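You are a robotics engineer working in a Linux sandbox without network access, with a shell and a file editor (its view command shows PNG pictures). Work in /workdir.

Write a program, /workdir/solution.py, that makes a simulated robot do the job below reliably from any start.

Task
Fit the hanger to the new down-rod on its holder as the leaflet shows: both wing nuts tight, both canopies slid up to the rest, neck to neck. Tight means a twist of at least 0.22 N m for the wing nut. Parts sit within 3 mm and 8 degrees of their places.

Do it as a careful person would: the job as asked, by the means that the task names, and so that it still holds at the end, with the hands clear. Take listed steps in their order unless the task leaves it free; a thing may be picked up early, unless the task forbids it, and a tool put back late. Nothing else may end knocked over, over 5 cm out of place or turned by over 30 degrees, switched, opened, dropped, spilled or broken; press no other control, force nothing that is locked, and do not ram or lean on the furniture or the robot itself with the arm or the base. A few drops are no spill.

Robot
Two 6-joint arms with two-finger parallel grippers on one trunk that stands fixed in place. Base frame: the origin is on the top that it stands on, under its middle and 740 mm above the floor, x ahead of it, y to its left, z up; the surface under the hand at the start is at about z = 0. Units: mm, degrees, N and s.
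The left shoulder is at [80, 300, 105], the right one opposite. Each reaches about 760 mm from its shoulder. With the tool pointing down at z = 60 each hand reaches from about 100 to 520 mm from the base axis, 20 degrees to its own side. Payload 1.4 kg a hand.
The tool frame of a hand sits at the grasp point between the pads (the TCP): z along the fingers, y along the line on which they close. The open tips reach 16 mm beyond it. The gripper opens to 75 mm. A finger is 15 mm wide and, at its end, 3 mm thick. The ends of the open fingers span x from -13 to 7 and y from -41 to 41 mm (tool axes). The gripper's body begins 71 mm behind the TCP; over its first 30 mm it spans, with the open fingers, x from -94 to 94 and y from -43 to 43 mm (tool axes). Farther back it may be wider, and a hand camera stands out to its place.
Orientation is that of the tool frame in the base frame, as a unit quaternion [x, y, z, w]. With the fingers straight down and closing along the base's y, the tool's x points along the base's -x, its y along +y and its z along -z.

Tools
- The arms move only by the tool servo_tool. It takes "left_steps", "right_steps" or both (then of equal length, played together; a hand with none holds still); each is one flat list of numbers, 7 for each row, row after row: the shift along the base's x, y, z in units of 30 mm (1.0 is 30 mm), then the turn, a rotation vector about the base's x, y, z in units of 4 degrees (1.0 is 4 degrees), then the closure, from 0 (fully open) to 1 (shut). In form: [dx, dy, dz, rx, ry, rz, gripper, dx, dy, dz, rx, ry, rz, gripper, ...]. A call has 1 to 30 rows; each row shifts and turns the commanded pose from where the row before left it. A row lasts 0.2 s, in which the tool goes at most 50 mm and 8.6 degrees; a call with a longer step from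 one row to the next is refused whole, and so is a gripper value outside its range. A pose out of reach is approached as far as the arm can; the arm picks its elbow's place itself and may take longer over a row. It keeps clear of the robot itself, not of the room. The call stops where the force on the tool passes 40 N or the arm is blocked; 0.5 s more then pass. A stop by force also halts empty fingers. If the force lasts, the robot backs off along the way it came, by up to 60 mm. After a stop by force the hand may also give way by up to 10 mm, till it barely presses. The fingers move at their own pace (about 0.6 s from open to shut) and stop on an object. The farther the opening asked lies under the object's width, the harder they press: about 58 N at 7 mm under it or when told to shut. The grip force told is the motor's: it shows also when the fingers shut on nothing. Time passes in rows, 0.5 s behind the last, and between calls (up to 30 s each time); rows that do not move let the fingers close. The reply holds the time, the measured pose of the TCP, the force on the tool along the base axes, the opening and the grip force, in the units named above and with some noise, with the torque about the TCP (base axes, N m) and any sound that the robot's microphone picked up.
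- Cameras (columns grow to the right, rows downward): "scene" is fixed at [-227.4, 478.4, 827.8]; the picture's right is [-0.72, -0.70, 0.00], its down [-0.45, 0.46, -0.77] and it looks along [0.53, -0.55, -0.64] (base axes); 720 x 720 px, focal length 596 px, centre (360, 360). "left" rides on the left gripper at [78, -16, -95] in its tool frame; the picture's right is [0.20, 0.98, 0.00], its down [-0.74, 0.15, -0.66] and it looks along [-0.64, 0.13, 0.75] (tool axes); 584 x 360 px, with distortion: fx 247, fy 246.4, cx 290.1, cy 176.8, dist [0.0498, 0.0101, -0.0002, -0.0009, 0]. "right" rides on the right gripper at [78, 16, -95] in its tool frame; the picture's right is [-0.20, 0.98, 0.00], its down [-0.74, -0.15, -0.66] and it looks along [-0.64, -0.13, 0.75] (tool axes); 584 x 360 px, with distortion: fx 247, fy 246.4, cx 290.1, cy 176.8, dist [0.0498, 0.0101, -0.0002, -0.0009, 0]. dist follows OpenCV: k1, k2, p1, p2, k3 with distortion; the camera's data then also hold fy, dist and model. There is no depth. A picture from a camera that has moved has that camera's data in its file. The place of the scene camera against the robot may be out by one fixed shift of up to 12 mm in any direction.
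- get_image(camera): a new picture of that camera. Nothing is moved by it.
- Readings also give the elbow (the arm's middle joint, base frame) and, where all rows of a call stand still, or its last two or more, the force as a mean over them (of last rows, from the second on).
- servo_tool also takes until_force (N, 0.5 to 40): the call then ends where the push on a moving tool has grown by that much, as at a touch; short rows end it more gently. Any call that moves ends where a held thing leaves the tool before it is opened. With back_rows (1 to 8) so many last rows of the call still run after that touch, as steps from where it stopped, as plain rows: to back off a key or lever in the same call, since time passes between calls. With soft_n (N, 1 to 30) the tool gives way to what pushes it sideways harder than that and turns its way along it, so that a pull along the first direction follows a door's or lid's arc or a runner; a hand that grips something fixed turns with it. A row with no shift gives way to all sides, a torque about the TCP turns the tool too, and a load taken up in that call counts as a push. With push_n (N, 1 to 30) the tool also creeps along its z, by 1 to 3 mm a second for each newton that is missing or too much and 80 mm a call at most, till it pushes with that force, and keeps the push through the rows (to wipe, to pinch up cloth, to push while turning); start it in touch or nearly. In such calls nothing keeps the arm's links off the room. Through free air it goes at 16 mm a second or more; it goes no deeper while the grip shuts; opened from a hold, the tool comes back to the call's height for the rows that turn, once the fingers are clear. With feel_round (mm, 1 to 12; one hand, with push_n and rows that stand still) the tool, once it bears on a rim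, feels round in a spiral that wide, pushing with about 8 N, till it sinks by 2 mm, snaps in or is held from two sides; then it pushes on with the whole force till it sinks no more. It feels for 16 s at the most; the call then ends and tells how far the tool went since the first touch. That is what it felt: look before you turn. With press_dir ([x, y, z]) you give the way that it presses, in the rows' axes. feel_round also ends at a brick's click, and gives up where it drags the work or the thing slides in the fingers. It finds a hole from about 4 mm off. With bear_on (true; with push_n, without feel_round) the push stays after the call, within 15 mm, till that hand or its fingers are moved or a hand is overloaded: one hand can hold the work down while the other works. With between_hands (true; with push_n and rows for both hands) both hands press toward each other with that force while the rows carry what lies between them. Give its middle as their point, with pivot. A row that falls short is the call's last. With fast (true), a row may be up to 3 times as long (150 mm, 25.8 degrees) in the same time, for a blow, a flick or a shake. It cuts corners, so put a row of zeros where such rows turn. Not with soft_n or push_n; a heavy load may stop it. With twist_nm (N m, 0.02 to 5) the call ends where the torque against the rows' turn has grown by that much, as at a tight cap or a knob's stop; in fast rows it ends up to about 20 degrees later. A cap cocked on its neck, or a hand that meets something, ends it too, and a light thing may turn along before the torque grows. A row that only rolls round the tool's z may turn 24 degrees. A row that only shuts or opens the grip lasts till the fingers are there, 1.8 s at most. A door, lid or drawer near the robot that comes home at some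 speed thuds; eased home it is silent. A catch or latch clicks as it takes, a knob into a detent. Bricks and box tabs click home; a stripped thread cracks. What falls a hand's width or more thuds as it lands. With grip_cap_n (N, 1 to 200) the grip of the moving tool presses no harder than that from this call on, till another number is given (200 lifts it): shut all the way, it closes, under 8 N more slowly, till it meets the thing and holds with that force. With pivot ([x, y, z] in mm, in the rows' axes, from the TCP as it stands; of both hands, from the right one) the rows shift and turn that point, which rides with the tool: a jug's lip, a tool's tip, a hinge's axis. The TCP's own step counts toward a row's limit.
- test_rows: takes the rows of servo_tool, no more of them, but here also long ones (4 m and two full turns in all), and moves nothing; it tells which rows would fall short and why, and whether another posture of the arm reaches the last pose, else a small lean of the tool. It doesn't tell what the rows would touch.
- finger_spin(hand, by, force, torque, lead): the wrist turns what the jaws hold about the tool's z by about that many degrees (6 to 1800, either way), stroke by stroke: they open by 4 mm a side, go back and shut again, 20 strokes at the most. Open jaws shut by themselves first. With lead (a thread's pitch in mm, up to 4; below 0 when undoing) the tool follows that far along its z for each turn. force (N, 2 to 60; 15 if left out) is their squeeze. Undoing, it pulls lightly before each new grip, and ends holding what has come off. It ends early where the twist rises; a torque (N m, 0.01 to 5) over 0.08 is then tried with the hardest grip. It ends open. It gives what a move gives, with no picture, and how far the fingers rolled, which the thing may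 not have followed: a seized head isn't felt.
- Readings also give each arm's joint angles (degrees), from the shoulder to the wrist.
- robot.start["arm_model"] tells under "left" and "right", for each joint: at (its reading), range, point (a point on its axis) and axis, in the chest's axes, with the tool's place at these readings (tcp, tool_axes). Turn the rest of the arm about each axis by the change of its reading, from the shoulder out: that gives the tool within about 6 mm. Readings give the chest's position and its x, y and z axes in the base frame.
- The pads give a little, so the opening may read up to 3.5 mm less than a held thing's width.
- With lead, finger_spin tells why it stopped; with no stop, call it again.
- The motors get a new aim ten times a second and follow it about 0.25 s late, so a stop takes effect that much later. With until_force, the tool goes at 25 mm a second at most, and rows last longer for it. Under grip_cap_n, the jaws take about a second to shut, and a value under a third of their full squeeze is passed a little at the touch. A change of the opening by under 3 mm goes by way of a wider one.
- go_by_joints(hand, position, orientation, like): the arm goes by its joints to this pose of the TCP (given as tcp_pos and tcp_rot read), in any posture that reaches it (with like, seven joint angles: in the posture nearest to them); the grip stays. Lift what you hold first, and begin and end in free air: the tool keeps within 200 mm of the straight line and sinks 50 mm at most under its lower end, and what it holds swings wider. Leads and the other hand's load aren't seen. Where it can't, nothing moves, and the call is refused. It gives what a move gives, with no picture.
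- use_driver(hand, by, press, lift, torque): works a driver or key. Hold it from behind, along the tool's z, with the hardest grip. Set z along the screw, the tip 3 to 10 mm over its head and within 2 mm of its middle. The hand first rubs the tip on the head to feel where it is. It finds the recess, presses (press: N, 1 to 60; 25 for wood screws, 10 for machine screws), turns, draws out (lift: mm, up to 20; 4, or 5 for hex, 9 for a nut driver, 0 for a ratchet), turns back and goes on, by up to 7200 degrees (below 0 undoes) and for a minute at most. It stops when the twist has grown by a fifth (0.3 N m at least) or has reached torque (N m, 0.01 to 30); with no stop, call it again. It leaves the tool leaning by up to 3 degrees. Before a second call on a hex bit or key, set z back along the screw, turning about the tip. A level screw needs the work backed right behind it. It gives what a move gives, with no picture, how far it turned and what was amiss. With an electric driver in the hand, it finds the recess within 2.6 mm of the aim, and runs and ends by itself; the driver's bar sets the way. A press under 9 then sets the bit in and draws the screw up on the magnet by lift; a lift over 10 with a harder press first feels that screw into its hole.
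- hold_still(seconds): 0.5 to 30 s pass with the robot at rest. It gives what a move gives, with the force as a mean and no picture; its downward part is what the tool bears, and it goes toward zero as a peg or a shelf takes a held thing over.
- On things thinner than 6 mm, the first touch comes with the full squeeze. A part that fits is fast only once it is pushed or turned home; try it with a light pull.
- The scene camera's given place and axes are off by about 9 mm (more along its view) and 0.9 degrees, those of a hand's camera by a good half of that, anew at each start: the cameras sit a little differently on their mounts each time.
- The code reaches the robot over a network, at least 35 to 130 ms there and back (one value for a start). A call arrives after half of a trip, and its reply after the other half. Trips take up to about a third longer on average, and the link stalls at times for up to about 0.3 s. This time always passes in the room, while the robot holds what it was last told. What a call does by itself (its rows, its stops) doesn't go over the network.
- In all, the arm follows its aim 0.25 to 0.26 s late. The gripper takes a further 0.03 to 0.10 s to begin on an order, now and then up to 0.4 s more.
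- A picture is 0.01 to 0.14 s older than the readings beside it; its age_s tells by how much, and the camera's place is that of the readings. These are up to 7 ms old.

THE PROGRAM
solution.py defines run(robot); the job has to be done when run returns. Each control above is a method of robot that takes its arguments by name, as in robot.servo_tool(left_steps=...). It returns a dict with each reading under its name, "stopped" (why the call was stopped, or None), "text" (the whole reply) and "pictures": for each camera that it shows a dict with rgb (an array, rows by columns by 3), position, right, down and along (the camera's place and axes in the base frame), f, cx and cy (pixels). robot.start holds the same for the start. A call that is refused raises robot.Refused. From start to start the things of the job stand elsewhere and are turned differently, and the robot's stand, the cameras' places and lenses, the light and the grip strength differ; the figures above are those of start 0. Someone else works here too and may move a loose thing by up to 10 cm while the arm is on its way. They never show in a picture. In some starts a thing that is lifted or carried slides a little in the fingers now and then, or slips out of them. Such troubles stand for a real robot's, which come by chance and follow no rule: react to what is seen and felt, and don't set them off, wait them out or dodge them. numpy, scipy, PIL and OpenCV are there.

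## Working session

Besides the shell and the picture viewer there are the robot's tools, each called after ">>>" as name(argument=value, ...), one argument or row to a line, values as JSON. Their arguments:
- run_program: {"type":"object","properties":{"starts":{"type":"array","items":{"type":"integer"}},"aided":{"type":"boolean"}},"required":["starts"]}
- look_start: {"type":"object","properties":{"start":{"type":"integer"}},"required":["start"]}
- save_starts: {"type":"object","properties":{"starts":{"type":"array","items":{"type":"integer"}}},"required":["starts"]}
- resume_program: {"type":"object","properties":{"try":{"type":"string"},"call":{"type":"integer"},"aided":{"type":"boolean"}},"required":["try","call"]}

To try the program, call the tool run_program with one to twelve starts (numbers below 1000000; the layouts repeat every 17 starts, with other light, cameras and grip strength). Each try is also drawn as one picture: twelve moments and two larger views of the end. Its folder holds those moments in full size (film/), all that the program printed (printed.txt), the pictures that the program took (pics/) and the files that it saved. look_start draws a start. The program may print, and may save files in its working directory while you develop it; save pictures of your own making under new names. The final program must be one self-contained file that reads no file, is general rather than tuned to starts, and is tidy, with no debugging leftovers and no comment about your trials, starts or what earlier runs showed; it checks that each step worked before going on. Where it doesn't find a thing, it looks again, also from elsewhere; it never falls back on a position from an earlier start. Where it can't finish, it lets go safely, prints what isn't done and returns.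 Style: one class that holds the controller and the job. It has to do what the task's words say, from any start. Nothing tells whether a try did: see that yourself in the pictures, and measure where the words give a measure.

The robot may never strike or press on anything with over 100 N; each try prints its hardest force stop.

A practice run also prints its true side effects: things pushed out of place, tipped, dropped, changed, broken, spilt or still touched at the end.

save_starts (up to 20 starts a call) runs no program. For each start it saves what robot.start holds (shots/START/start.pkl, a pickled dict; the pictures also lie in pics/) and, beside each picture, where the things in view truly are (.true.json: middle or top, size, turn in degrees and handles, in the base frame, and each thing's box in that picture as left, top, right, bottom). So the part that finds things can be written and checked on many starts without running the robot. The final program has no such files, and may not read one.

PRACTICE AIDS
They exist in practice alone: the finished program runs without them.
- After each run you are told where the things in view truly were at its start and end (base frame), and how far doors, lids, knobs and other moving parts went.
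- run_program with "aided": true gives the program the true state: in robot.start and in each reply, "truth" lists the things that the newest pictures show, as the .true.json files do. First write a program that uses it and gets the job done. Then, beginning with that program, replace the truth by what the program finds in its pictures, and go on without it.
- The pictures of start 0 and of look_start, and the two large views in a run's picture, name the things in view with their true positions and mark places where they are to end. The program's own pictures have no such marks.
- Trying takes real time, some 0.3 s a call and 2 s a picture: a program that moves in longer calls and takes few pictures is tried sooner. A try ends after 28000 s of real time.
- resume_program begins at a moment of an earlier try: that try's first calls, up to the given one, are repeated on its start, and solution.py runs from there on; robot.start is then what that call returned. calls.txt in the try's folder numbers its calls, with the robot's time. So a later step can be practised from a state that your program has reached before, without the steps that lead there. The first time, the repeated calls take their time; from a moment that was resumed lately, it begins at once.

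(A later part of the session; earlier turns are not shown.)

View /workdir/runs/002_start1/pics/000_scene.png

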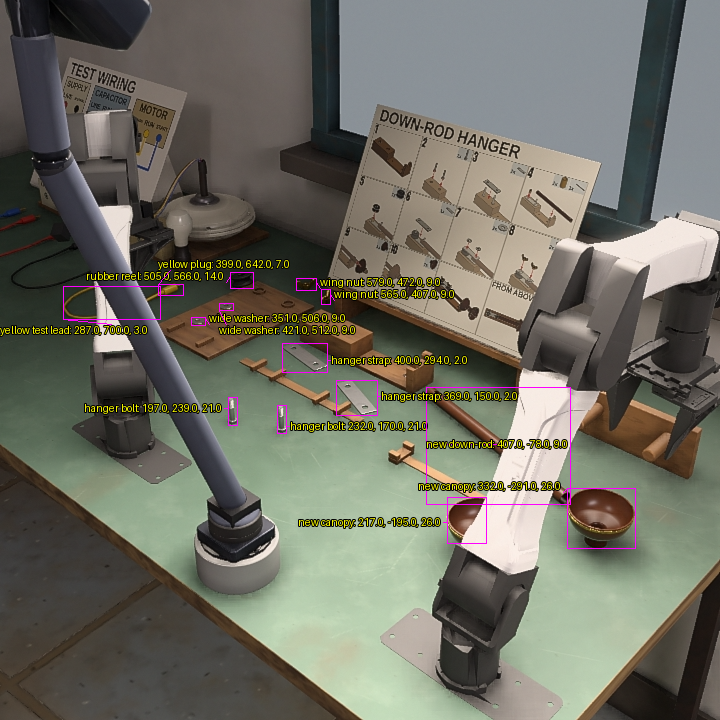

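```bash
cd /workdir; mkdir -p tmp; cat > tmp/mont.py <<'E'
import cv2,sys,numpy as np
def mont(files,cols,out,scale=1.0,labels=None):
    ims=[cv2.imread(f) if isinstance(f,str) else f for f in files]
    ims=[cv2.resize(i,None,fx=scale,fy=scale,interpolation=cv2.INTER_AREA if scale<1 else cv2.INTER_CUBIC) for i in ims]
    h=max(i.shape[0] for i in ims);w=max(i.shape[1] for i in ims)
    rows=(len(ims)+cols-1)//cols
    M=np.zeros((rows*h,cols*w,3),np.uint8)
    for k,i in enumerate(ims):
        M[k//cols*h:k//cols*h+i.shape[0],k%cols*w:k%cols*w+i.shape[1]]=i
        l=labels[k] if labels else (files[k][-30:] if isinstance(files[k],str) else str(k))
        cv2.putText(M,l,(k%cols*w+3,k//cols*h+14),0,0.45,(0,0,255),1)
    cv2.imwrite(out,M)
if __name__=='__main__':
    mont(sys.argv[4:],int(sys.argv[2]),sys.argv[1],float(sys.argv[3]))
E
python3 tmp/mont.py tmp/a.png 2 1 shots/{0,1,2,3}/pics/000_scene.png
python3 tmp/mont.py tmp/b.png 2 1 shots/{4,5,6,7}/pics/000_scene.png
python3 tmp/mont.py tmp/c.png 2 1 shots/{8,9,10,11}/pics/000_scene.png
python3 tmp/mont.py tmp/d.png 3 1 shots/{12,13,14,15,16}/pics/000_scene.png
python3 - <<'E'
import json,pickle
for s in range(17):
    d=pickle.load(open(f'shots/{s}/start.pkl','rb'))
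    print('==',s,d['left_tcp_pos'],d['right_tcp_pos'],d['pictures']['scene']['position'],d['pictures']['scene']['f'],d['pictures']['left']['f'],d['pictures']['right']['f'], d['arm_model']['left']['point'][0],d['arm_model']['right']['point'][0])
    th={}
    for c in ('scene',):
        for t in json.load(open(f'shots/{s}/pics/000_{c}.true.json'))['things']:
            if 'plug' in t['name'] or 'lead' in t['name']: continue
            print('   ',t['name'],t['centre'],t.get('size'),t.get('yaw'),t.get('tilt'),'box' in t)
E
```

```text
== 0 [399.4, 296.2, 129.9] [398.7, -296.7, 130.9] [-227.4  478.4  827.8] 596.2 247.0 247.0 [60.0, 300.0, -40.9] [60.0, -300.0, -40.9]
    hanger bolt [467.0, 48.0, 21.0] [13.0, 15.0, 42.0] 70.0 0 True
    hanger strap [315.0, 15.0, 14.0] [94.0, 26.0, 3.0] -77.0 0 True
    new down-rod [251.0, -219.0, 9.0] [300.0, 19.0, 19.0] 81.0 0 True
    brass bush [555.0, 98.0, 9.0] [13.0, 13.0, 19.0] 55.0 0 False
    rubber reel [579.0, 330.0, 9.0] [40.0, 40.0, 18.0] -83.0 0 True
    hanger strap [355.0, -228.0, 2.0] [94.0, 26.0, 3.0] -81.0 0 True
    wide washer [428.0, 187.0, 9.0] [24.0, 24.0, 2.0] -98.0 0 False
    wide washer [331.0, 155.0, 9.0] [24.0, 24.0, 2.0] -66.0 0 True
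    new canopy [438.0, -401.0, 26.0] [52.0, 80.0, 80.0] 11.0 90 True
    wing nut [209.0, 141.0, 9.0] [39.0, 15.0, 18.0] -107.0 0 True
    wing nut [384.0, -72.0, 9.0] [39.0, 15.0, 18.0] 161.0 0 True
    hanger leaflet [606.0, -150.0, 214.0] [420.0, 165.0, 279.0] -90.0 0 True
== 1 [236.5, 603.6, 104.2] [399.5, -297.2, 131.0] [-563.8 -700.8  831. ] 989.1 247.0 247.0 [60.0, 300.0, -40.9] [60.0, -300.0, -40.9]
    hanger bolt [197.0, 239.0, 21.0] [13.0, 15.0, 42.0] -169.0 0 True
    hanger bolt [232.0, 170.0, 21.0] [13.0, 15.0, 42.0] -157.0 0 True
    hanger strap [400.0, 294.0, 2.0] [94.0, 26.0, 3.0] -100.0 0 True
    new down-rod [407.0, -78.0, 9.0] [300.0, 19.0, 19.0] 75.0 0 True
    brass bush [471.0, 369.0, 9.0] [13.0, 13.0, 19.0] 97.0 0 False
    rubber reel [505.0, 566.0, 14.0] [40.0, 40.0, 18.0] -43.0 14 True
    hanger strap [369.0, 150.0, 2.0] [94.0, 26.0, 3.0] -113.0 0 True
    wide washer [351.0, 506.0, 9.0] [24.0, 24.0, 2.0] -65.0 0 True
    wide washer [421.0, 512.0, 9.0] [24.0, 24.0, 2.0] -108.0 0 True
    new canopy [217.0, -195.0, 26.0] [52.0, 80.0, 80.0] -67.0 90 True
    new canopy [332.0, -291.0, 26.0] [52.0, 80.0, 80.0] -59.0 90 True
    wing nut [579.0, 472.0, 9.0] [39.0, 15.0, 18.0] -26.0 0 True
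    wing nut [565.0, 407.0, 9.0] [39.0, 15.0, 18.0] 25.0 0 True
== 2 [399.9, 296.6, 125.1] [399.5, -296.5, 130.7] [ 101.6  -81.8 1102.7] 612.5 247.0 247.0 [60.0, 300.0, -40.9] [60.0, -300.0, -40.9]
    hanger bolt [457.0, 183.0, 21.0] [13.0, 15.0, 42.0] -1.0 0 True
    hanger bolt [387.0, -289.0, 21.0] [13.0, 15.0, 42.0] 118.0 0 True
    hanger strap [309.0, -97.0, 14.0] [94.0, 26.0, 3.0] -100.0 0 True
    new down-rod [354.0, -549.0, 9.0] [300.0, 19.0, 19.0] -87.0 0 True
    brass bush [479.0, -45.0, 9.0] [13.0, 13.0, 19.0] 35.0 0 True
    rubber reel [405.0, -134.0, 9.0] [40.0, 40.0, 18.0] -148.0 0 True
    hanger strap [303.0, -239.0, 9.0] [94.0, 26.0, 3.0] -90.0 39 True
    wide washer [403.0, 118.0, 9.0] [24.0, 24.0, 2.0] -93.0 0 True
    wide washer [333.0, 48.0, 13.0] [24.0, 24.0, 2.0] -60.0 22 True
    new canopy [409.0, -372.0, 26.0] [52.0, 80.0, 80.0] -98.0 90 True
    new canopy [602.0, -620.0, 26.0] [52.0, 80.0, 80.0] 93.0 90 True
    wing nut [423.0, -20.0, 6.0] [39.0, 15.0, 18.0] -144.0 123 True
    wing nut [209.0, -96.0, 9.0] [39.0, 15.0, 18.0] -168.0 0 True
== 3 [200.4, 517.7, 130.1] [399.4, -297.0, 130.8] [ -23.5  947.7 1110.3] 940.4 247.0 247.0 [60.0, 300.0, -40.9] [60.0, -300.0, -40.9]
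    hanger bolt [248.0, 262.0, 21.0] [13.0, 15.0, 42.0] -30.0 0 True
    hanger bolt [361.0, 518.0, 29.0] [13.0, 15.0, 42.0] 29.0 0 True
    hanger strap [408.0, 216.0, 2.0] [94.0, 26.0, 3.0] -103.0 0 True
    new down-rod [313.0, -259.0, 9.0] [300.0, 19.0, 19.0] -26.0 0 True
    brass bush [360.0, 303.0, 9.0] [13.0, 13.0, 19.0] -158.0 0 False
    rubber reel [451.0, 482.0, 17.0] [40.0, 40.0, 18.0] 80.0 0 True
    hanger strap [363.0, 79.0, 3.0] [94.0, 26.0, 3.0] -61.0 3 True
    wide washer [379.0, 475.0, 9.0] [24.0, 24.0, 2.0] -66.0 0 False
    wide washer [320.0, 455.0, 9.0] [24.0, 24.0, 2.0] -95.0 0 False
    new canopy [141.0, 11.0, 26.0] [52.0, 80.0, 80.0] -98.0 90 True
    new canopy [594.0, -340.0, 26.0] [52.0, 80.0, 80.0] 134.0 103 True
    wing nut [111.0, 505.0, 9.0] [39.0, 15.0, 18.0] 81.0 0 True
    wing nut [599.0, 424.0, 9.0] [39.0, 15.0, 18.0] -6.0 0 True
== 4 [180.1, 528.2, 130.0] [399.3, -296.9, 130.9] [ -78.  -553.4  855.7] 761.0 247.0 247.0 [60.0, 300.0, -40.9] [60.0, -300.0, -40.9]
    hanger bolt [222.0, 381.0, 21.0] [13.0, 15.0, 42.0] 122.0 0 True
    hanger bolt [603.0, 511.0, 21.0] [13.0, 15.0, 42.0] 138.0 0 True
    hanger strap [261.0, 225.0, 2.0] [94.0, 26.0, 3.0] -88.0 0 True
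    new down-rod [153.0, 13.0, 9.0] [300.0, 19.0, 19.0] 117.0 0 True
    brass bush [449.0, 486.0, 17.0] [13.0, 13.0, 19.0] -31.0 0 True
    rubber reel [414.0, 303.0, 9.0] [40.0, 40.0, 18.0] -94.0 0 True
    hanger strap [386.0, 67.0, 2.0] [94.0, 26.0, 3.0] -66.0 0 True
    wide washer [309.0, 494.0, 9.0] [24.0, 24.0, 2.0] -123.0 0 True
    wide washer [357.0, 512.0, 9.0] [24.0, 24.0, 2.0] -88.0 0 True
    new canopy [362.0, -3.0, 26.0] [52.0, 80.0, 80.0] 28.0 90 True
    new canopy [412.0, -343.0, 26.0] [52.0, 80.0, 80.0] 100.0 90 True
    wing nut [363.0, 583.0, 9.0] [39.0, 15.0, 18.0] -101.0 0 True
    wing nut [401.0, 215.0, 9.0] [39.0, 15.0, 18.0] 92.0 0 True
== 5 [399.3, 296.3, 131.9] [400.0, -296.9, 130.8] [-166.7 -482.4 1027.2] 963.3 247.0 247.0 [60.0, 300.0, -40.9] [60.0, -300.0, -40.9]
    hanger bolt [403.0, 335.0, 29.0] [13.0, 15.0, 42.0] -5.0 0 True
    hanger bolt [468.0, 479.0, 21.0] [13.0, 15.0, 42.0] -68.0 0 True
    hanger strap [276.0, 187.0, 2.0] [94.0, 26.0, 3.0] -99.0 0 True
    new down-rod [175.0, -94.0, 9.0] [300.0, 19.0, 19.0] 114.0 0 True
    brass bush [346.0, 301.0, 17.0] [13.0, 13.0, 19.0] 178.0 0 True
    rubber reel [447.0, 92.0, 17.0] [40.0, 40.0, 18.0] 92.0 0 True
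    hanger strap [324.0, -17.0, 4.0] [94.0, 26.0, 3.0] -105.0 3 True
    wide washer [402.0, 403.0, 9.0] [24.0, 24.0, 2.0] -82.0 0 True
    wide washer [337.0, 353.0, 9.0] [24.0, 24.0, 2.0] -87.0 0 True
    new canopy [448.0, -50.0, 26.0] [52.0, 80.0, 80.0] -4.0 90 True
    new canopy [345.0, -446.0, 26.0] [52.0, 80.0, 80.0] -150.0 90 True
    wing nut [414.0, 496.0, 9.0] [39.0, 15.0, 18.0] 79.0 0 True
    wing nut [511.0, 532.0, 9.0] [39.0, 15.0, 18.0] 111.0 0 True
    hanger leaflet [606.0, 50.0, 214.0] [420.0, 165.0, 279.0] -90.0 0 True
== 6 [399.5, 296.4, 125.8] [399.6, -296.1, 125.6] [118.2 559.  909.1] 670.3 247.0 247.0 [60.0, 300.0, -40.9] [60.0, -300.0, -40.9]
    hanger bolt [449.0, 437.0, 21.0] [13.0, 15.0, 42.0] 110.0 0 True
    hanger bolt [404.0, 20.0, 5.0] [13.0, 15.0, 42.0] -179.0 94 True
    new down-rod [354.0, -338.0, 9.0] [300.0, 19.0, 19.0] 105.0 0 True
    brass bush [203.0, 320.0, 9.0] [13.0, 13.0, 19.0] 87.0 0 True
    rubber reel [409.0, 186.0, 9.0] [40.0, 40.0, 18.0] -136.0 0 True
    hanger strap [314.0, -44.0, 9.0] [94.0, 26.0, 3.0] -84.0 9 True
    wide washer [337.0, 359.0, 13.0] [24.0, 24.0, 2.0] -113.0 22 True
    wide washer [395.0, 356.0, 9.0] [24.0, 24.0, 2.0] -81.0 0 True
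    new canopy [467.0, -118.0, 26.0] [52.0, 80.0, 80.0] 97.0 53 True
    new canopy [111.0, -158.0, 26.0] [52.0, 80.0, 80.0] -60.0 90 True
    wing nut [227.0, 446.0, 9.0] [39.0, 15.0, 18.0] 136.0 0 True
    wing nut [486.0, 58.0, 17.0] [39.0, 15.0, 18.0] 178.0 0 False
    hanger leaflet [606.0, 0.0, 214.0] [420.0, 165.0, 279.0] -90.0 0 True
== 7 [399.7, 296.1, 130.1] [399.6, -296.8, 130.8] [ -122.8 -1311.8   986.6] 909.3 247.0 247.0 [60.0, 300.0, -40.9] [60.0, -300.0, -40.9]
    hanger bolt [570.0, -7.0, 21.0] [13.0, 15.0, 42.0] 134.0 0 False
    hanger bolt [260.0, -219.0, 21.0] [13.0, 15.0, 42.0] -129.0 0 True
    hanger strap [269.0, -356.0, 2.0] [94.0, 26.0, 3.0] -81.0 0 True
    new down-rod [181.0, -676.0, 9.0] [300.0, 19.0, 19.0] 61.0 0 True
    brass bush [312.0, -21.0, 9.0] [13.0, 13.0, 19.0] 83.0 0 True
    rubber reel [600.0, -108.0, 9.0] [40.0, 40.0, 18.0] 96.0 0 True
    hanger strap [384.0, -519.0, 2.0] [94.0, 26.0, 3.0] -72.0 0 True
    wide washer [385.0, -88.0, 9.0] [24.0, 24.0, 2.0] -62.0 0 True
    wide washer [378.0, -163.0, 9.0] [24.0, 24.0, 2.0] -106.0 0 True
    new canopy [438.0, -694.0, 26.0] [52.0, 80.0, 80.0] 129.0 90 True
    new canopy [342.0, -783.0, 26.0] [52.0, 80.0, 80.0] 101.0 90 True
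    wing nut [503.0, 18.0, 9.0] [39.0, 15.0, 18.0] -18.0 0 True
    wing nut [448.0, -128.0, 17.0] [39.0, 15.0, 18.0] -70.0 0 True
    hanger leaflet [606.0, -450.0, 214.0] [420.0, 165.0, 279.0] -90.0 0 True
== 8 [399.3, 296.3, 129.9] [399.4, -297.0, 130.5] [ -83.7 -597.3  743.3] 726.4 247.0 247.0 [60.0, 300.0, -40.9] [60.0, -300.0, -40.9]
    hanger bolt [373.0, 346.0, 29.0] [13.0, 15.0, 42.0] 179.0 0 True
    hanger bolt [190.0, 194.0, 21.0] [13.0, 15.0, 42.0] 144.0 0 True
    hanger strap [274.0, 205.0, 2.0] [94.0, 26.0, 3.0] -107.0 0 True
    new down-rod [156.0, -71.0, 9.0] [300.0, 19.0, 19.0] 85.0 0 True
    brass bush [228.0, 513.0, 9.0] [13.0, 13.0, 19.0] 88.0 0 True
    rubber reel [396.0, 207.0, 9.0] [40.0, 40.0, 18.0] 26.0 0 True
    hanger strap [326.0, -19.0, 4.0] [94.0, 26.0, 3.0] -80.0 3 True
    wide washer [421.0, 341.0, 9.0] [24.0, 24.0, 2.0] -116.0 0 True
    wide washer [361.0, 387.0, 9.0] [24.0, 24.0, 2.0] -63.0 0 True
    new canopy [428.0, -336.0, 26.0] [52.0, 80.0, 80.0] -44.0 53 True
    new canopy [398.0, -183.0, 26.0] [52.0, 80.0, 80.0] 22.0 90 True
    wing nut [329.0, 495.0, 9.0] [39.0, 15.0, 18.0] -56.0 0 True
    wing nut [593.0, 360.0, 9.0] [39.0, 15.0, 18.0] 138.0 0 True
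    hanger leaflet [606.0, 50.0, 214.0] [420.0, 165.0, 279.0] -90.0 0 True
== 9 [185.7, 525.5, 116.5] [399.2, -296.8, 131.0] [-119.9 -324.3  943.1] 841.0 247.0 247.0 [60.0, 300.0, -40.9] [60.0, -300.0, -40.9]
    hanger bolt [522.0, 421.0, 29.0] [13.0, 15.0, 42.0] -106.0 0 True
    hanger bolt [438.0, 448.0, 29.0] [13.0, 15.0, 42.0] 37.0 0 True
    hanger strap [255.0, 202.0, 2.0] [94.0, 26.0, 3.0] -73.0 0 True
    new down-rod [148.0, 100.0, 9.0] [300.0, 19.0, 19.0] -104.0 0 True
    brass bush [330.0, 583.0, 9.0] [13.0, 13.0, 19.0] 29.0 0 True
    rubber reel [394.0, 151.0, 9.0] [40.0, 40.0, 18.0] -77.0 0 True
    hanger strap [369.0, 63.0, 2.0] [94.0, 26.0, 3.0] -79.0 0 True
    wide washer [411.0, 507.0, 9.0] [24.0, 24.0, 2.0] -55.0 0 True
    wide washer [359.0, 441.0, 9.0] [24.0, 24.0, 2.0] -71.0 0 True
    new canopy [579.0, -187.0, 26.0] [52.0, 80.0, 80.0] -145.0 35 True
    new canopy [393.0, -214.0, 26.0] [52.0, 80.0, 80.0] -108.0 90 True
    wing nut [495.0, 613.0, 9.0] [39.0, 15.0, 18.0] 141.0 0 True
    wing nut [575.0, 423.0, 9.0] [39.0, 15.0, 18.0] 28.0 0 True
== 10 [399.8, 297.0, 130.2] [399.5, -297.1, 130.7] [-207.2  507.7 1231.7] 987.6 247.0 247.0 [60.0, 300.0, -40.9] [60.0, -300.0, -40.9]
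    hanger bolt [326.0, -245.0, 21.0] [13.0, 15.0, 42.0] -67.0 0 True
    hanger bolt [441.0, -197.0, 21.0] [13.0, 15.0, 42.0] -161.0 0 True
    hanger strap [336.0, -351.0, 2.0] [94.0, 26.0, 3.0] -80.0 0 True
    new down-rod [115.0, -601.0, 9.0] [300.0, 19.0, 19.0] -59.0 0 True
    brass bush [371.0, -202.0, 9.0] [13.0, 13.0, 19.0] -39.0 0 True
    rubber reel [158.0, -227.0, 9.0] [40.0, 40.0, 18.0] 0.0 0 True
    hanger strap [225.0, -394.0, 2.0] [94.0, 26.0, 3.0] -76.0 0 True
    wide washer [260.0, -37.0, 17.0] [24.0, 24.0, 2.0] -90.0 0 True
    wide washer [326.0, -119.0, 9.0] [24.0, 24.0, 2.0] -65.0 0 True
    new canopy [366.0, -506.0, 26.0] [52.0, 80.0, 80.0] 34.0 90 True
    new canopy [391.0, -773.0, 26.0] [52.0, 80.0, 80.0] 3.0 53 True
    wing nut [358.0, -63.0, 17.0] [39.0, 15.0, 18.0] 35.0 0 True
    wing nut [559.0, -112.0, 9.0] [39.0, 15.0, 18.0] 150.0 0 True
    hanger leaflet [556.0, -400.0, 214.0] [420.0, 165.0, 279.0] -90.0 0 True
== 11 [399.6, 296.0, 130.0] [399.6, -297.2, 130.6] [-432.8  680.3  892.8] 879.0 247.0 247.0 [60.0, 300.0, -40.9] [60.0, -300.0, -40.9]
    hanger bolt [508.0, 359.0, 21.0] [13.0, 15.0, 42.0] -3.0 0 True
    hanger bolt [612.0, 199.0, 21.0] [13.0, 15.0, 42.0] 113.0 0 True
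    hanger strap [385.0, 82.0, 2.0] [94.0, 26.0, 3.0] -119.0 0 True
    new down-rod [269.0, -196.0, 9.0] [300.0, 19.0, 19.0] -6.0 0 True
    brass bush [397.0, 216.0, 17.0] [13.0, 13.0, 19.0] 127.0 0 True
    rubber reel [462.0, 341.0, 9.0] [40.0, 40.0, 18.0] -91.0 0 True
    hanger strap [271.0, -30.0, 2.0] [94.0, 26.0, 3.0] -87.0 0 True
    wide washer [357.0, 270.0, 9.0] [24.0, 24.0, 2.0] -115.0 0 True
    wide washer [359.0, 189.0, 9.0] [24.0, 24.0, 2.0] -99.0 0 False
    new canopy [414.0, -370.0, 26.0] [52.0, 80.0, 80.0] 99.0 90 True
    new canopy [381.0, -453.0, 26.0] [52.0, 80.0, 80.0] 64.0 90 True
    wing nut [207.0, 137.0, 9.0] [39.0, 15.0, 18.0] 88.0 0 True
    wing nut [478.0, 108.0, 9.0] [39.0, 15.0, 18.0] 124.0 0 False
== 12 [399.7, 296.3, 130.6] [399.7, -296.9, 130.7] [-175.   574.1  702.4] 803.9 247.0 247.0 [60.0, 300.0, -40.9] [60.0, -300.0, -40.9]
    hanger bolt [273.0, -115.0, 21.0] [13.0, 15.0, 42.0] 34.0 0 True
    hanger strap [383.0, -32.0, 2.0] [94.0, 26.0, 3.0] -74.0 0 True
    new down-rod [347.0, -290.0, 12.0] [300.0, 19.0, 19.0] 16.0 1 True
    brass bush [176.0, 311.0, 9.0] [13.0, 13.0, 19.0] -76.0 0 True
    rubber reel [626.0, 253.0, 9.0] [40.0, 40.0, 18.0] 5.0 0 False
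    hanger strap [361.0, -170.0, 3.0] [94.0, 26.0, 3.0] -69.0 3 True
    wide washer [386.0, 263.0, 9.0] [24.0, 24.0, 2.0] -113.0 0 True
    wide washer [436.0, 251.0, 9.0] [24.0, 24.0, 2.0] -57.0 0 True
    new canopy [325.0, -397.0, 26.0] [52.0, 80.0, 80.0] 160.0 90 True
    new canopy [454.0, -580.0, 26.0] [52.0, 80.0, 80.0] 60.0 35 True
    wing nut [423.0, 76.0, 9.0] [39.0, 15.0, 18.0] -91.0 0 False
    wing nut [212.0, -100.0, 9.0] [39.0, 15.0, 18.0] -37.0 0 True
    hanger leaflet [606.0, -100.0, 214.0] [420.0, 165.0, 279.0] -90.0 0 True
== 13 [156.7, 536.8, 130.5] [399.1, -296.7, 130.9] [  25.  -320.9  941.5] 714.9 247.0 247.0 [60.0, 300.0, -40.9] [60.0, -300.0, -40.9]
    hanger bolt [335.0, 592.0, 21.0] [13.0, 15.0, 42.0] -154.0 0 True
    hanger bolt [379.0, 600.0, 21.0] [13.0, 15.0, 42.0] 4.0 0 True
    hanger strap [322.0, 300.0, 14.0] [94.0, 26.0, 3.0] -102.0 0 True
    new down-rod [193.0, -51.0, 9.0] [300.0, 19.0, 19.0] -57.0 0 True
    rubber reel [226.0, 141.0, 9.0] [40.0, 40.0, 18.0] 158.0 0 True
    hanger strap [363.0, 108.0, 2.0] [94.0, 26.0, 3.0] -110.0 0 True
    wide washer [355.0, 493.0, 9.0] [24.0, 24.0, 2.0] -122.0 0 True
    wide washer [420.0, 432.0, 9.0] [24.0, 24.0, 2.0] -58.0 0 True
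    new canopy [449.0, -34.0, 26.0] [52.0, 80.0, 80.0] 78.0 90 True
    new canopy [607.0, -209.0, 26.0] [52.0, 80.0, 80.0] -9.0 90 True
    wing nut [214.0, 378.0, 9.0] [39.0, 15.0, 18.0] -146.0 0 True
    wing nut [174.0, 432.0, 9.0] [39.0, 15.0, 18.0] -78.0 0 True
== 14 [399.9, 297.0, 129.0] [399.4, -296.8, 130.9] [-195.5 -554.5 1247.1] 884.6 247.0 247.0 [60.0, 300.0, -40.9] [60.0, -300.0, -40.9]
    hanger bolt [611.0, 395.0, 21.0] [13.0, 15.0, 42.0] 80.0 0 False
    hanger bolt [318.0, 497.0, 21.0] [13.0, 15.0, 42.0] 156.0 0 True
    hanger strap [388.0, 91.0, 2.0] [94.0, 26.0, 3.0] -101.0 0 True
    new down-rod [142.0, -35.0, 9.0] [300.0, 19.0, 19.0] -94.0 0 True
    brass bush [464.0, 380.0, 17.0] [13.0, 13.0, 19.0] 17.0 0 True
    rubber reel [456.0, 280.0, 13.0] [40.0, 40.0, 18.0] -150.0 12 True
    hanger strap [305.0, 69.0, 12.0] [94.0, 26.0, 3.0] -70.0 21 True
    wide washer [322.0, 393.0, 9.0] [24.0, 24.0, 2.0] -105.0 0 True
    wide washer [408.0, 367.0, 9.0] [24.0, 24.0, 2.0] -71.0 0 True
    new canopy [251.0, -335.0, 26.0] [52.0, 80.0, 80.0] 69.0 90 True
    new canopy [589.0, -327.0, 26.0] [52.0, 80.0, 80.0] -32.0 90 True
    wing nut [432.0, 413.0, 17.0] [39.0, 15.0, 18.0] -3.0 0 True
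    wing nut [465.0, 98.0, 17.0] [39.0, 15.0, 18.0] -97.0 0 True
    hanger leaflet [606.0, 47.0, 214.0] [420.0, 165.0, 279.0] -90.0 0 True
== 15 [399.6, 296.7, 130.3] [399.4, -296.5, 130.9] [ 106.  -190.8 1116.8] 539.5 247.0 247.0 [60.0, 300.0, -40.9] [60.0, -300.0, -40.9]
    hanger bolt [154.0, -44.0, 21.0] [13.0, 15.0, 42.0] -18.0 0 True
    hanger bolt [586.0, 107.0, 21.0] [13.0, 15.0, 42.0] 93.0 0 True
    hanger strap [262.0, -162.0, 2.0] [94.0, 26.0, 3.0] -99.0 0 True
    new down-rod [241.0, -495.0, 12.0] [300.0, 19.0, 19.0] -180.0 1 True
    brass bush [508.0, 21.0, 17.0] [13.0, 13.0, 19.0] -68.0 0 True
    rubber reel [633.0, 22.0, 9.0] [40.0, 40.0, 18.0] -169.0 0 True
    hanger strap [351.0, -129.0, 8.0] [94.0, 26.0, 3.0] -81.0 33 True
    wide washer [413.0, 38.0, 9.0] [24.0, 24.0, 2.0] -78.0 0 True
    wide washer [395.0, 83.0, 9.0] [24.0, 24.0, 2.0] -91.0 0 True
    new canopy [426.0, -618.0, 26.0] [52.0, 80.0, 80.0] -84.0 90 True
    new canopy [442.0, -387.0, 26.0] [52.0, 80.0, 80.0] 158.0 90 True
    wing nut [560.0, 57.0, 9.0] [39.0, 15.0, 18.0] 50.0 0 True
    wing nut [522.0, 213.0, 9.0] [39.0, 15.0, 18.0] 170.0 0 True
== 16 [399.5, 296.4, 123.8] [399.6, -297.2, 130.5] [-215.9  682.9 1234.3] 862.6 247.0 247.0 [60.0, 300.0, -40.9] [60.0, -300.0, -40.9]
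    hanger bolt [507.0, 494.0, 21.0] [13.0, 15.0, 42.0] -119.0 0 True
    hanger bolt [272.0, 237.0, 21.0] [13.0, 15.0, 42.0] -38.0 0 True
    hanger strap [373.0, 197.0, 2.0] [94.0, 26.0, 3.0] -69.0 0 True
    new down-rod [175.0, -161.0, 11.0] [300.0, 19.0, 19.0] -19.0 1 True
    brass bush [470.0, 270.0, 9.0] [13.0, 13.0, 19.0] -136.0 0 True
    rubber reel [560.0, 465.0, 9.0] [40.0, 40.0, 18.0] -66.0 0 True
    hanger strap [386.0, -33.0, 2.0] [94.0, 26.0, 3.0] -64.0 0 True
    wide washer [379.0, 410.0, 9.0] [24.0, 24.0, 2.0] -99.0 0 True
    wide washer [395.0, 359.0, 9.0] [24.0, 24.0, 2.0] -106.0 0 True
    new canopy [415.0, -297.0, 26.0] [52.0, 80.0, 80.0] 34.0 90 True
    new canopy [608.0, -279.0, 26.0] [52.0, 80.0, 80.0] -62.0 90 True
    wing nut [525.0, 312.0, 17.0] [39.0, 15.0, 18.0] 12.0 0 True
    wing nut [242.0, 279.0, 9.0] [39.0, 15.0, 18.0] 152.0 0 True
    hanger leaflet [608.0, 51.0, 214.0] [420.0, 165.0, 279.0] -91.0 0 True
```

View /workdir/tmp/a.png

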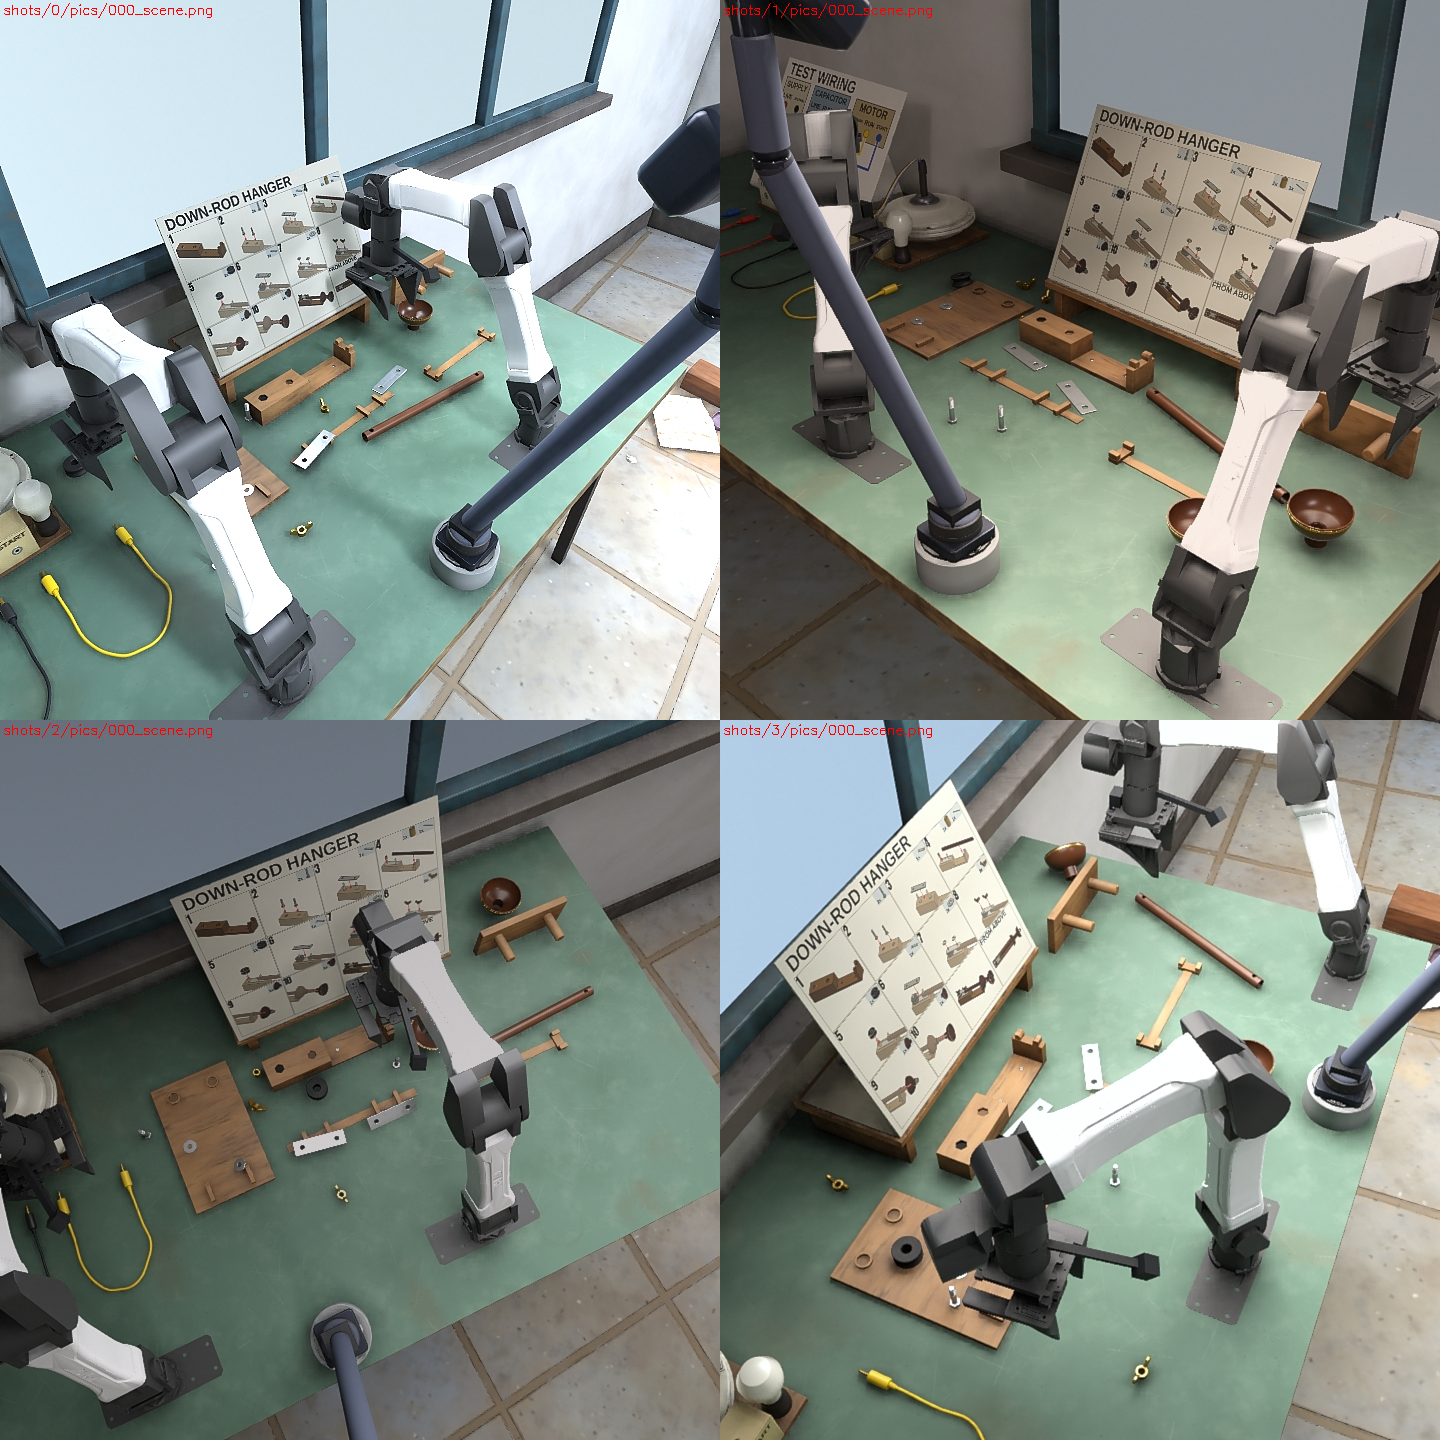

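```bash
cd /workdir; cat > solution.py <<'E'
import numpy as np, time, os
from scipy.spatial.transform import Rotation as Rot
DOWN=Rot.from_quat([0,1,0,0])
def run(robot):
    print(os.getcwd(), os.path.exists('/workdir/tmp/mont.py'), os.cpu_count())
    st={'r':robot.start}
    def pose(h): return np.array(st['r'][h+'_tcp_pos']),Rot.from_quat(st['r'][h+'_tcp_rot'])
    def move(h,p,R,g=0):
        p0,R0=pose(h)
        d=np.array(p)-p0; w=np.degrees((R*R0.inv()).as_rotvec())
        n=int(max(1,np.ceil(np.linalg.norm(d)/30),np.ceil(np.linalg.norm(w)/7)))
        row=list(d/n/30)+list(w/n/4)+[g]
        t=time.time()
        st['r']=robot.servo_tool(**{h+'_steps':[float(x) for x in row*n]})
        print('move',p,'->',pose(h)[0],np.degrees((R*pose(h)[1].inv()).as_rotvec()).round(2),st['r']['stopped'],list(st['r']['pictures']),round(time.time()-t,2))
    # leaflet plane
    c=np.array([606,-150,214.]); up=np.array([165,0,279.]);up/=np.linalg.norm(up); n=np.array([-up[2],0,up[0]])
    R=Rot.from_euler('y',-5,degrees=True)*DOWN
    move('right',[400,-297,230],DOWN)
    print(st['r']['text'])
    for v in (95,5,-85):
        for y in (-300,-200,-100,0)[::(1 if v!=5 else -1)]:
            q=c+up*(v-15)+np.array([0,y+150,0])
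            cam=q+n*125+up*(-15)
            p=cam-R.apply([78,16,-95])
            # keep the finger tips off the sheet
            tip=p+R.apply([0,0,16]); dist=(tip-c)@n
            if dist<25: p=p+n*(25-dist)
            move('right',p,R)
            t=time.time();r=robot.get_image(camera='right');print('img',time.time()-t, list(r.keys()))
E
```

```text
(no output)
```

>>> run_program(
  starts=[0],
  aided=true,
)

```text
start 0: the program ran to its end; ended at 15 s after 25 calls; force stops 4, the hardest at 196 N; side effects: hg leaflet is still touched; picture: runs/003_start0/film.png
truly, at the start (base frame, mm): hanger bolt middle [467.0, 48.0, 21.0], turned 70.0 degrees; hanger strap middle [315.0, 15.0, 14.0], turned -77.0 degrees; new down-rod middle [251.0, -219.0, 9.0], turned 81.0 degrees; brass bush middle [555.0, 98.0, 9.0], turned 55.0 degrees; rubber reel middle [579.0, 330.0, 9.0], turned -83.0 degrees; hanger strap middle [355.0, -228.0, 2.0], turned -81.0 degrees; wide washer middle [428.0, 187.0, 9.0], turned -98.0 degrees; wide washer middle [331.0, 155.0, 9.0], turned -66.0 degrees; new canopy middle [438.0, -401.0, 26.0], turned 11.0 degrees; wing nut middle [209.0, 141.0, 9.0], turned -107.0 degrees; wing nut middle [384.0, -72.0, 9.0], turned 161.0 degrees; yellow plug middle [399.0, 342.0, 7.0], turned -90.0 degrees; yellow test lead middle [287.0, 400.0, 3.0]; yellow plug middle [399.0, 458.0, 7.0], turned -90.0 degrees; hanger leaflet middle [606.0, -150.0, 214.0], turned -90.0 degrees; black plug middle [399.0, 517.0, 7.0], turned -90.0 degrees
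truly, at the end (base frame, mm): hanger bolt middle [467.0, 48.0, 21.0], turned 70.0 degrees; hanger strap middle [315.0, 15.0, 14.0], turned -77.0 degrees; new down-rod middle [251.0, -219.0, 9.0], turned 81.0 degrees; brass bush middle [555.0, 98.0, 9.0], turned 55.0 degrees; rubber reel middle [579.0, 330.0, 9.0], turned -83.0 degrees; hanger strap middle [355.0, -228.0, 2.0], turned -81.0 degrees; wide washer middle [428.0, 187.0, 9.0], turned -98.0 degrees; wide washer middle [331.0, 155.0, 9.0], turned -66.0 degrees; new canopy middle [353.0, -646.0, 26.0], turned 138.0 degrees; new canopy middle [438.0, -401.0, 26.0], turned 11.0 degrees; wing nut middle [209.0, 141.0, 9.0], turned -107.0 degrees; wing nut middle [384.0, -72.0, 9.0], turned 161.0 degrees; yellow plug middle [399.0, 342.0, 7.0], turned -90.0 degrees; hanger leaflet middle [599.0, -110.0, 214.0], turned -85.0 degrees; yellow test lead middle [287.0, 400.0, 3.0]; yellow plug middle [399.0, 458.0, 7.0], turned -90.0 degrees
7646450996398926 ['stopped', 'text', 'taken', 'truth', 'pictures']
move [ 593.34482287 -116.          260.01026847] -> [ 410.2 -293.4  155.2] [-0.34 -2.48 -0.01] None [] 0.58
img 0.8245775699615479 ['stopped', 'text', 'taken', 'truth', 'pictures']
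move [593.34482287 -16.         260.01026847] -> [ 412.9 -289.9  155.9] [-0.57 -2.02 -0.02] None [] 0.62
img 0.7332944869995117 ['stopped', 'text', 'taken', 'truth', 'pictures']
move [547.53112426 -16.         182.543469  ] -> [ 417.2 -282.4  155.6] [-0.57 -1.68 -0.02] None [] 0.58
img 0.9437320232391357 ['stopped', 'text', 'taken', 'truth', 'pictures']
move [ 547.53112426 -116.          182.543469  ] -> [ 420.7 -274.6  155.4] [-0.69 -1.22  0.08] None [] 0.6
img 0.8405332565307617 ['stopped', 'text', 'taken', 'truth', 'pictures']
move [ 547.53112426 -216.          182.543469  ] -> [ 425.8 -272.   154.5] [-0.69 -0.76  0.08] None [] 0.55
img 0.7354221343994141 ['stopped', 'text', 'taken', 'truth', 'pictures']
move [ 547.53112426 -316.          182.543469  ] -> [ 429.6 -273.6  153.9] [-0.7  -0.53  0.2 ] None [] 0.54
img 0.7110440731048584 ['stopped', 'text', 'taken', 'truth', 'pictures']
move [ 501.71742565 -316.          105.07666953] -> [ 488.9 -315.9  122.1] [ 1.74  2.   -5.78] stopped in row 4 (right hand): the force on the tool passed its limit at 157 N (the readings are from after the stop); the commanded pose is now the measured one [] 1.06
img 0.9122469425201416 ['stopped', 'text', 'taken', 'truth', 'pictures']
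move [ 501.71742565 -216.          105.07666953] -> [ 495.2 -327.2  123.9] [  5.83   2.38 -12.5 ] stopped in row 3 (right hand): the force on the tool passed its limit at 188 N (the readings are from after the stop); the commanded pose is now the measured one [] 0.88
img 0.9829750061035156 ['stopped', 'text', 'taken', 'truth', 'pictures']
move [ 501.71742565 -116.          105.07666953] -> [ 495.  -305.1  123.1] [  5.49   2.49 -12.52] stopped in row 3 (right hand): the force on the tool passed its limit at 196 N (the readings are from after the stop); the commanded pose is now the measured one [] 1.01
img 0.9658920764923096 ['stopped', 'text', 'taken', 'truth', 'pictures']
move [501.71742565 -16.         105.07666953] -> [ 492.1 -269.1  124.7] [ 3.13  3.38 -6.06] stopped in row 3 (right hand): the force on the tool passed its limit at 196 N (the readings are from after the stop); the commanded pose is now the measured one [] 1.07
img 0.912372350692749 ['stopped', 'text', 'taken', 'truth', 'pictures']
```

```bash
cd /workdir/runs/003_start0; ls -R . | head -80; cat printed.txt | head -60; cat calls.txt | cut -c1-250 | head -30
```

```text
.:
calls.txt
film
film.png
pics
printed.txt
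solution.py

./film:
00_0s.png
01_0s.png
02_6s.png
03_6s.png
04_6s.png
05_6s.png
06_12s.png
07_12s.png
08_12s.png
09_12s.png
10_15s.png
11_15s.png

./pics:
000_left.json
000_left.png
000_right.json
000_right.png
000_scene.json
000_scene.png
003_right.json
003_right.png
005_right.json
005_right.png
007_right.json
007_right.png
009_right.json
009_right.png
012_right.json
012_right.png
014_right.json
014_right.png
016_right.json
016_right.png
018_right.json
018_right.png
020_right.json
020_right.png
023_right.json
023_right.png
025_right.json
025_right.png
027_right.json
027_right.png
/workdir/runs/003_start0 True 2
move [400, -297, 230] -> [ 403.5 -296.9  154. ] [-0.46  1.6   0.46] None [] 0.62
time_s: 1.0
left_tcp_pos: [399.4, 296.0, 129.9]
left_tcp_rot: [-0.004, 1.0, -0.004, 0.004]
left_contact_force: [-0.2, -0.4, 1.0]
left_torque: [0.0, -0.03, -0.01]
left_gripper_width: 75.0
left_gripper_force: 0.0
left_joint angles: [0.3, 24.7, 0.0, 73.2, 81.6, 89.5, 0.8]
left_elbow: [188.0, 299.3, 346.9]
right_tcp_pos: [403.5, -296.9, 154.0]
right_tcp_rot: [0.004, 1.0, 0.004, 0.014]
right_contact_force: [-6.7, -0.4, -4.1]
right_torque: [0.0, -0.17, 0.02]
right_gripper_width: 75.1
right_gripper_force: 0.1
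right_joint angles: [0.2, 25.5, 0.0, 66.4, 86.5, 89.6, 0.7]
right_elbow: [192.5, -298.8, 342.8]
right hand out of reach, approached as far as the arm can: row 2 (row 2: joint 4 at its end (1 is at the shoulder); short by 26.0 mm and 0.0 degrees)
right joints allow a turn about the tool's z of: [120.0, -120.0]
chest position: [0.1, 0.2, 105.0]
chest axes: [[1.0, 0.0, 0.0], [0.0, 1.0, 0.0], [0.0, 0.0, 1.0]]
move [ 593.34482287 -316.          260.01026847] -> [ 407.2 -296.5  154.4] [-0.36 -2.94  0.33] None [] 0.53
img 0.8899214267730713 ['stopped', 'text', 'taken', 'truth', 'pictures']
move [ 593.34482287 -216.          260.01026847] -> [ 409.9 -295.8  155. ] [-0.47 -2.48  0.32] None [] 0.63
img 0.7646450996398926 ['stopped', 'text', 'taken', 'truth', 'pictures']
move [ 593.34482287 -116.          260.01026847] -> [ 410.2 -293.4  155.2] [-0.34 -2.48 -0.01] None [] 0.58
img 0.8245775699615479 ['stopped', 'text', 'taken', 'truth', 'pictures']
move [593.34482287 -16.         260.01026847] -> [ 412.9 -289.9  155.9] [-0.57 -2.02 -0.02] None [] 0.62
img 0.7332944869995117 ['stopped', 'text', 'taken', 'truth', 'pictures']
move [547.53112426 -16.         182.543469  ] -> [ 417.2 -282.4  155.6] [-0.57 -1.68 -0.02] None [] 0.58
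img 0.9437320232391357 ['stopped', 'text', 'taken', 'truth', 'pictures']
move [ 547.53112426 -116.          182.543469  ] -> [ 420.7 -274.6  155.4] [-0.69 -1.22  0.08] None [] 0.6
img 0.8405332565307617 ['stopped', 'text', 'taken', 'truth', 'pictures']
move [ 547.53112426 -216.          182.543469  ] -> [ 425.8 -272.   154.5] [-0.69 -0.76  0.08] None [] 0.55
img 0.7354221343994141 ['stopped', 'text', 'taken', 'truth', 'pictures']
move [ 547.53112426 -316.          182.543469  ] -> [ 429.6 -273.6  153.9] [-0.7  -0.53  0.2 ] None [] 0.54
img 0.7110440731048584 ['stopped', 'text', 'taken', 'truth', 'pictures']
move [ 501.71742565 -316.          105.07666953] -> [ 488.9 -315.9  122.1] [ 1.74  2.   -5.78] stopped in row 4 (right hand): the force on the tool passed its limit at 157 N (the readings are from after the stop); the commanded pose is now the measured one [] 1.06
img 0.9122469425201416 ['stopped', 'text', 'taken', 'truth', 'pictures']
move [ 501.71742565 -216.          105.07666953] -> [ 495.2 -327.2  123.9] [  5.83   2.38 -12.5 ] stopped in row 3 (right hand): the force on the tool passed its limit at 188 N (the readings are from after the stop); the commanded pose is now the measured one [] 0.88
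img 0.9829750061035156 ['stopped', 'text', 'taken', 'truth', 'pictures']
move [ 501.71742565 -116.          105.07666953] -> [ 495.  -305.1  123.1] [  5.49   2.49 -12.52] stopped in row 3 (right hand): the force on the tool passed its limit at 196 N (the readings are from after the stop); the commanded pose is now the measured one [] 1.01
img 0.9658920764923096 ['stopped', 'text', 'taken', 'truth', 'pictures']
move [501.71742565 -16.         105.07666953] -> [ 492.1 -269.1  124.7] [ 3.13  3.38 -6.06] stopped in row 3 (right hand): the force on the tool passed its limit at 196 N (the readings are from after the stop); the commanded pose is now the measured one [] 1.07
img 0.912372350692749 ['stopped', 'text', 'taken', 'truth', 'pictures']
1 1.0 s servo_tool
2 1.9 s servo_tool
3 2.0 s get_image
4 2.8 s servo_tool
5 3.0 s get_image
6 3.8 s servo_tool
7 3.9 s get_image
8 4.8 s servo_tool
9 4.9 s get_image
10 5.8 s servo_tool
11 5.9 s get_image
12 6.7 s servo_tool
13 6.8 s get_image
14 7.7 s servo_tool
15 7.8 s get_image
16 8.7 s servo_tool
17 8.8 s get_image
18 10.4 s servo_tool
19 10.5 s get_image
20 11.6 s servo_tool
21 11.8 s get_image
22 13.0 s servo_tool
23 13.2 s get_image
24 14.3 s servo_tool
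25 14.5 s get_image
```

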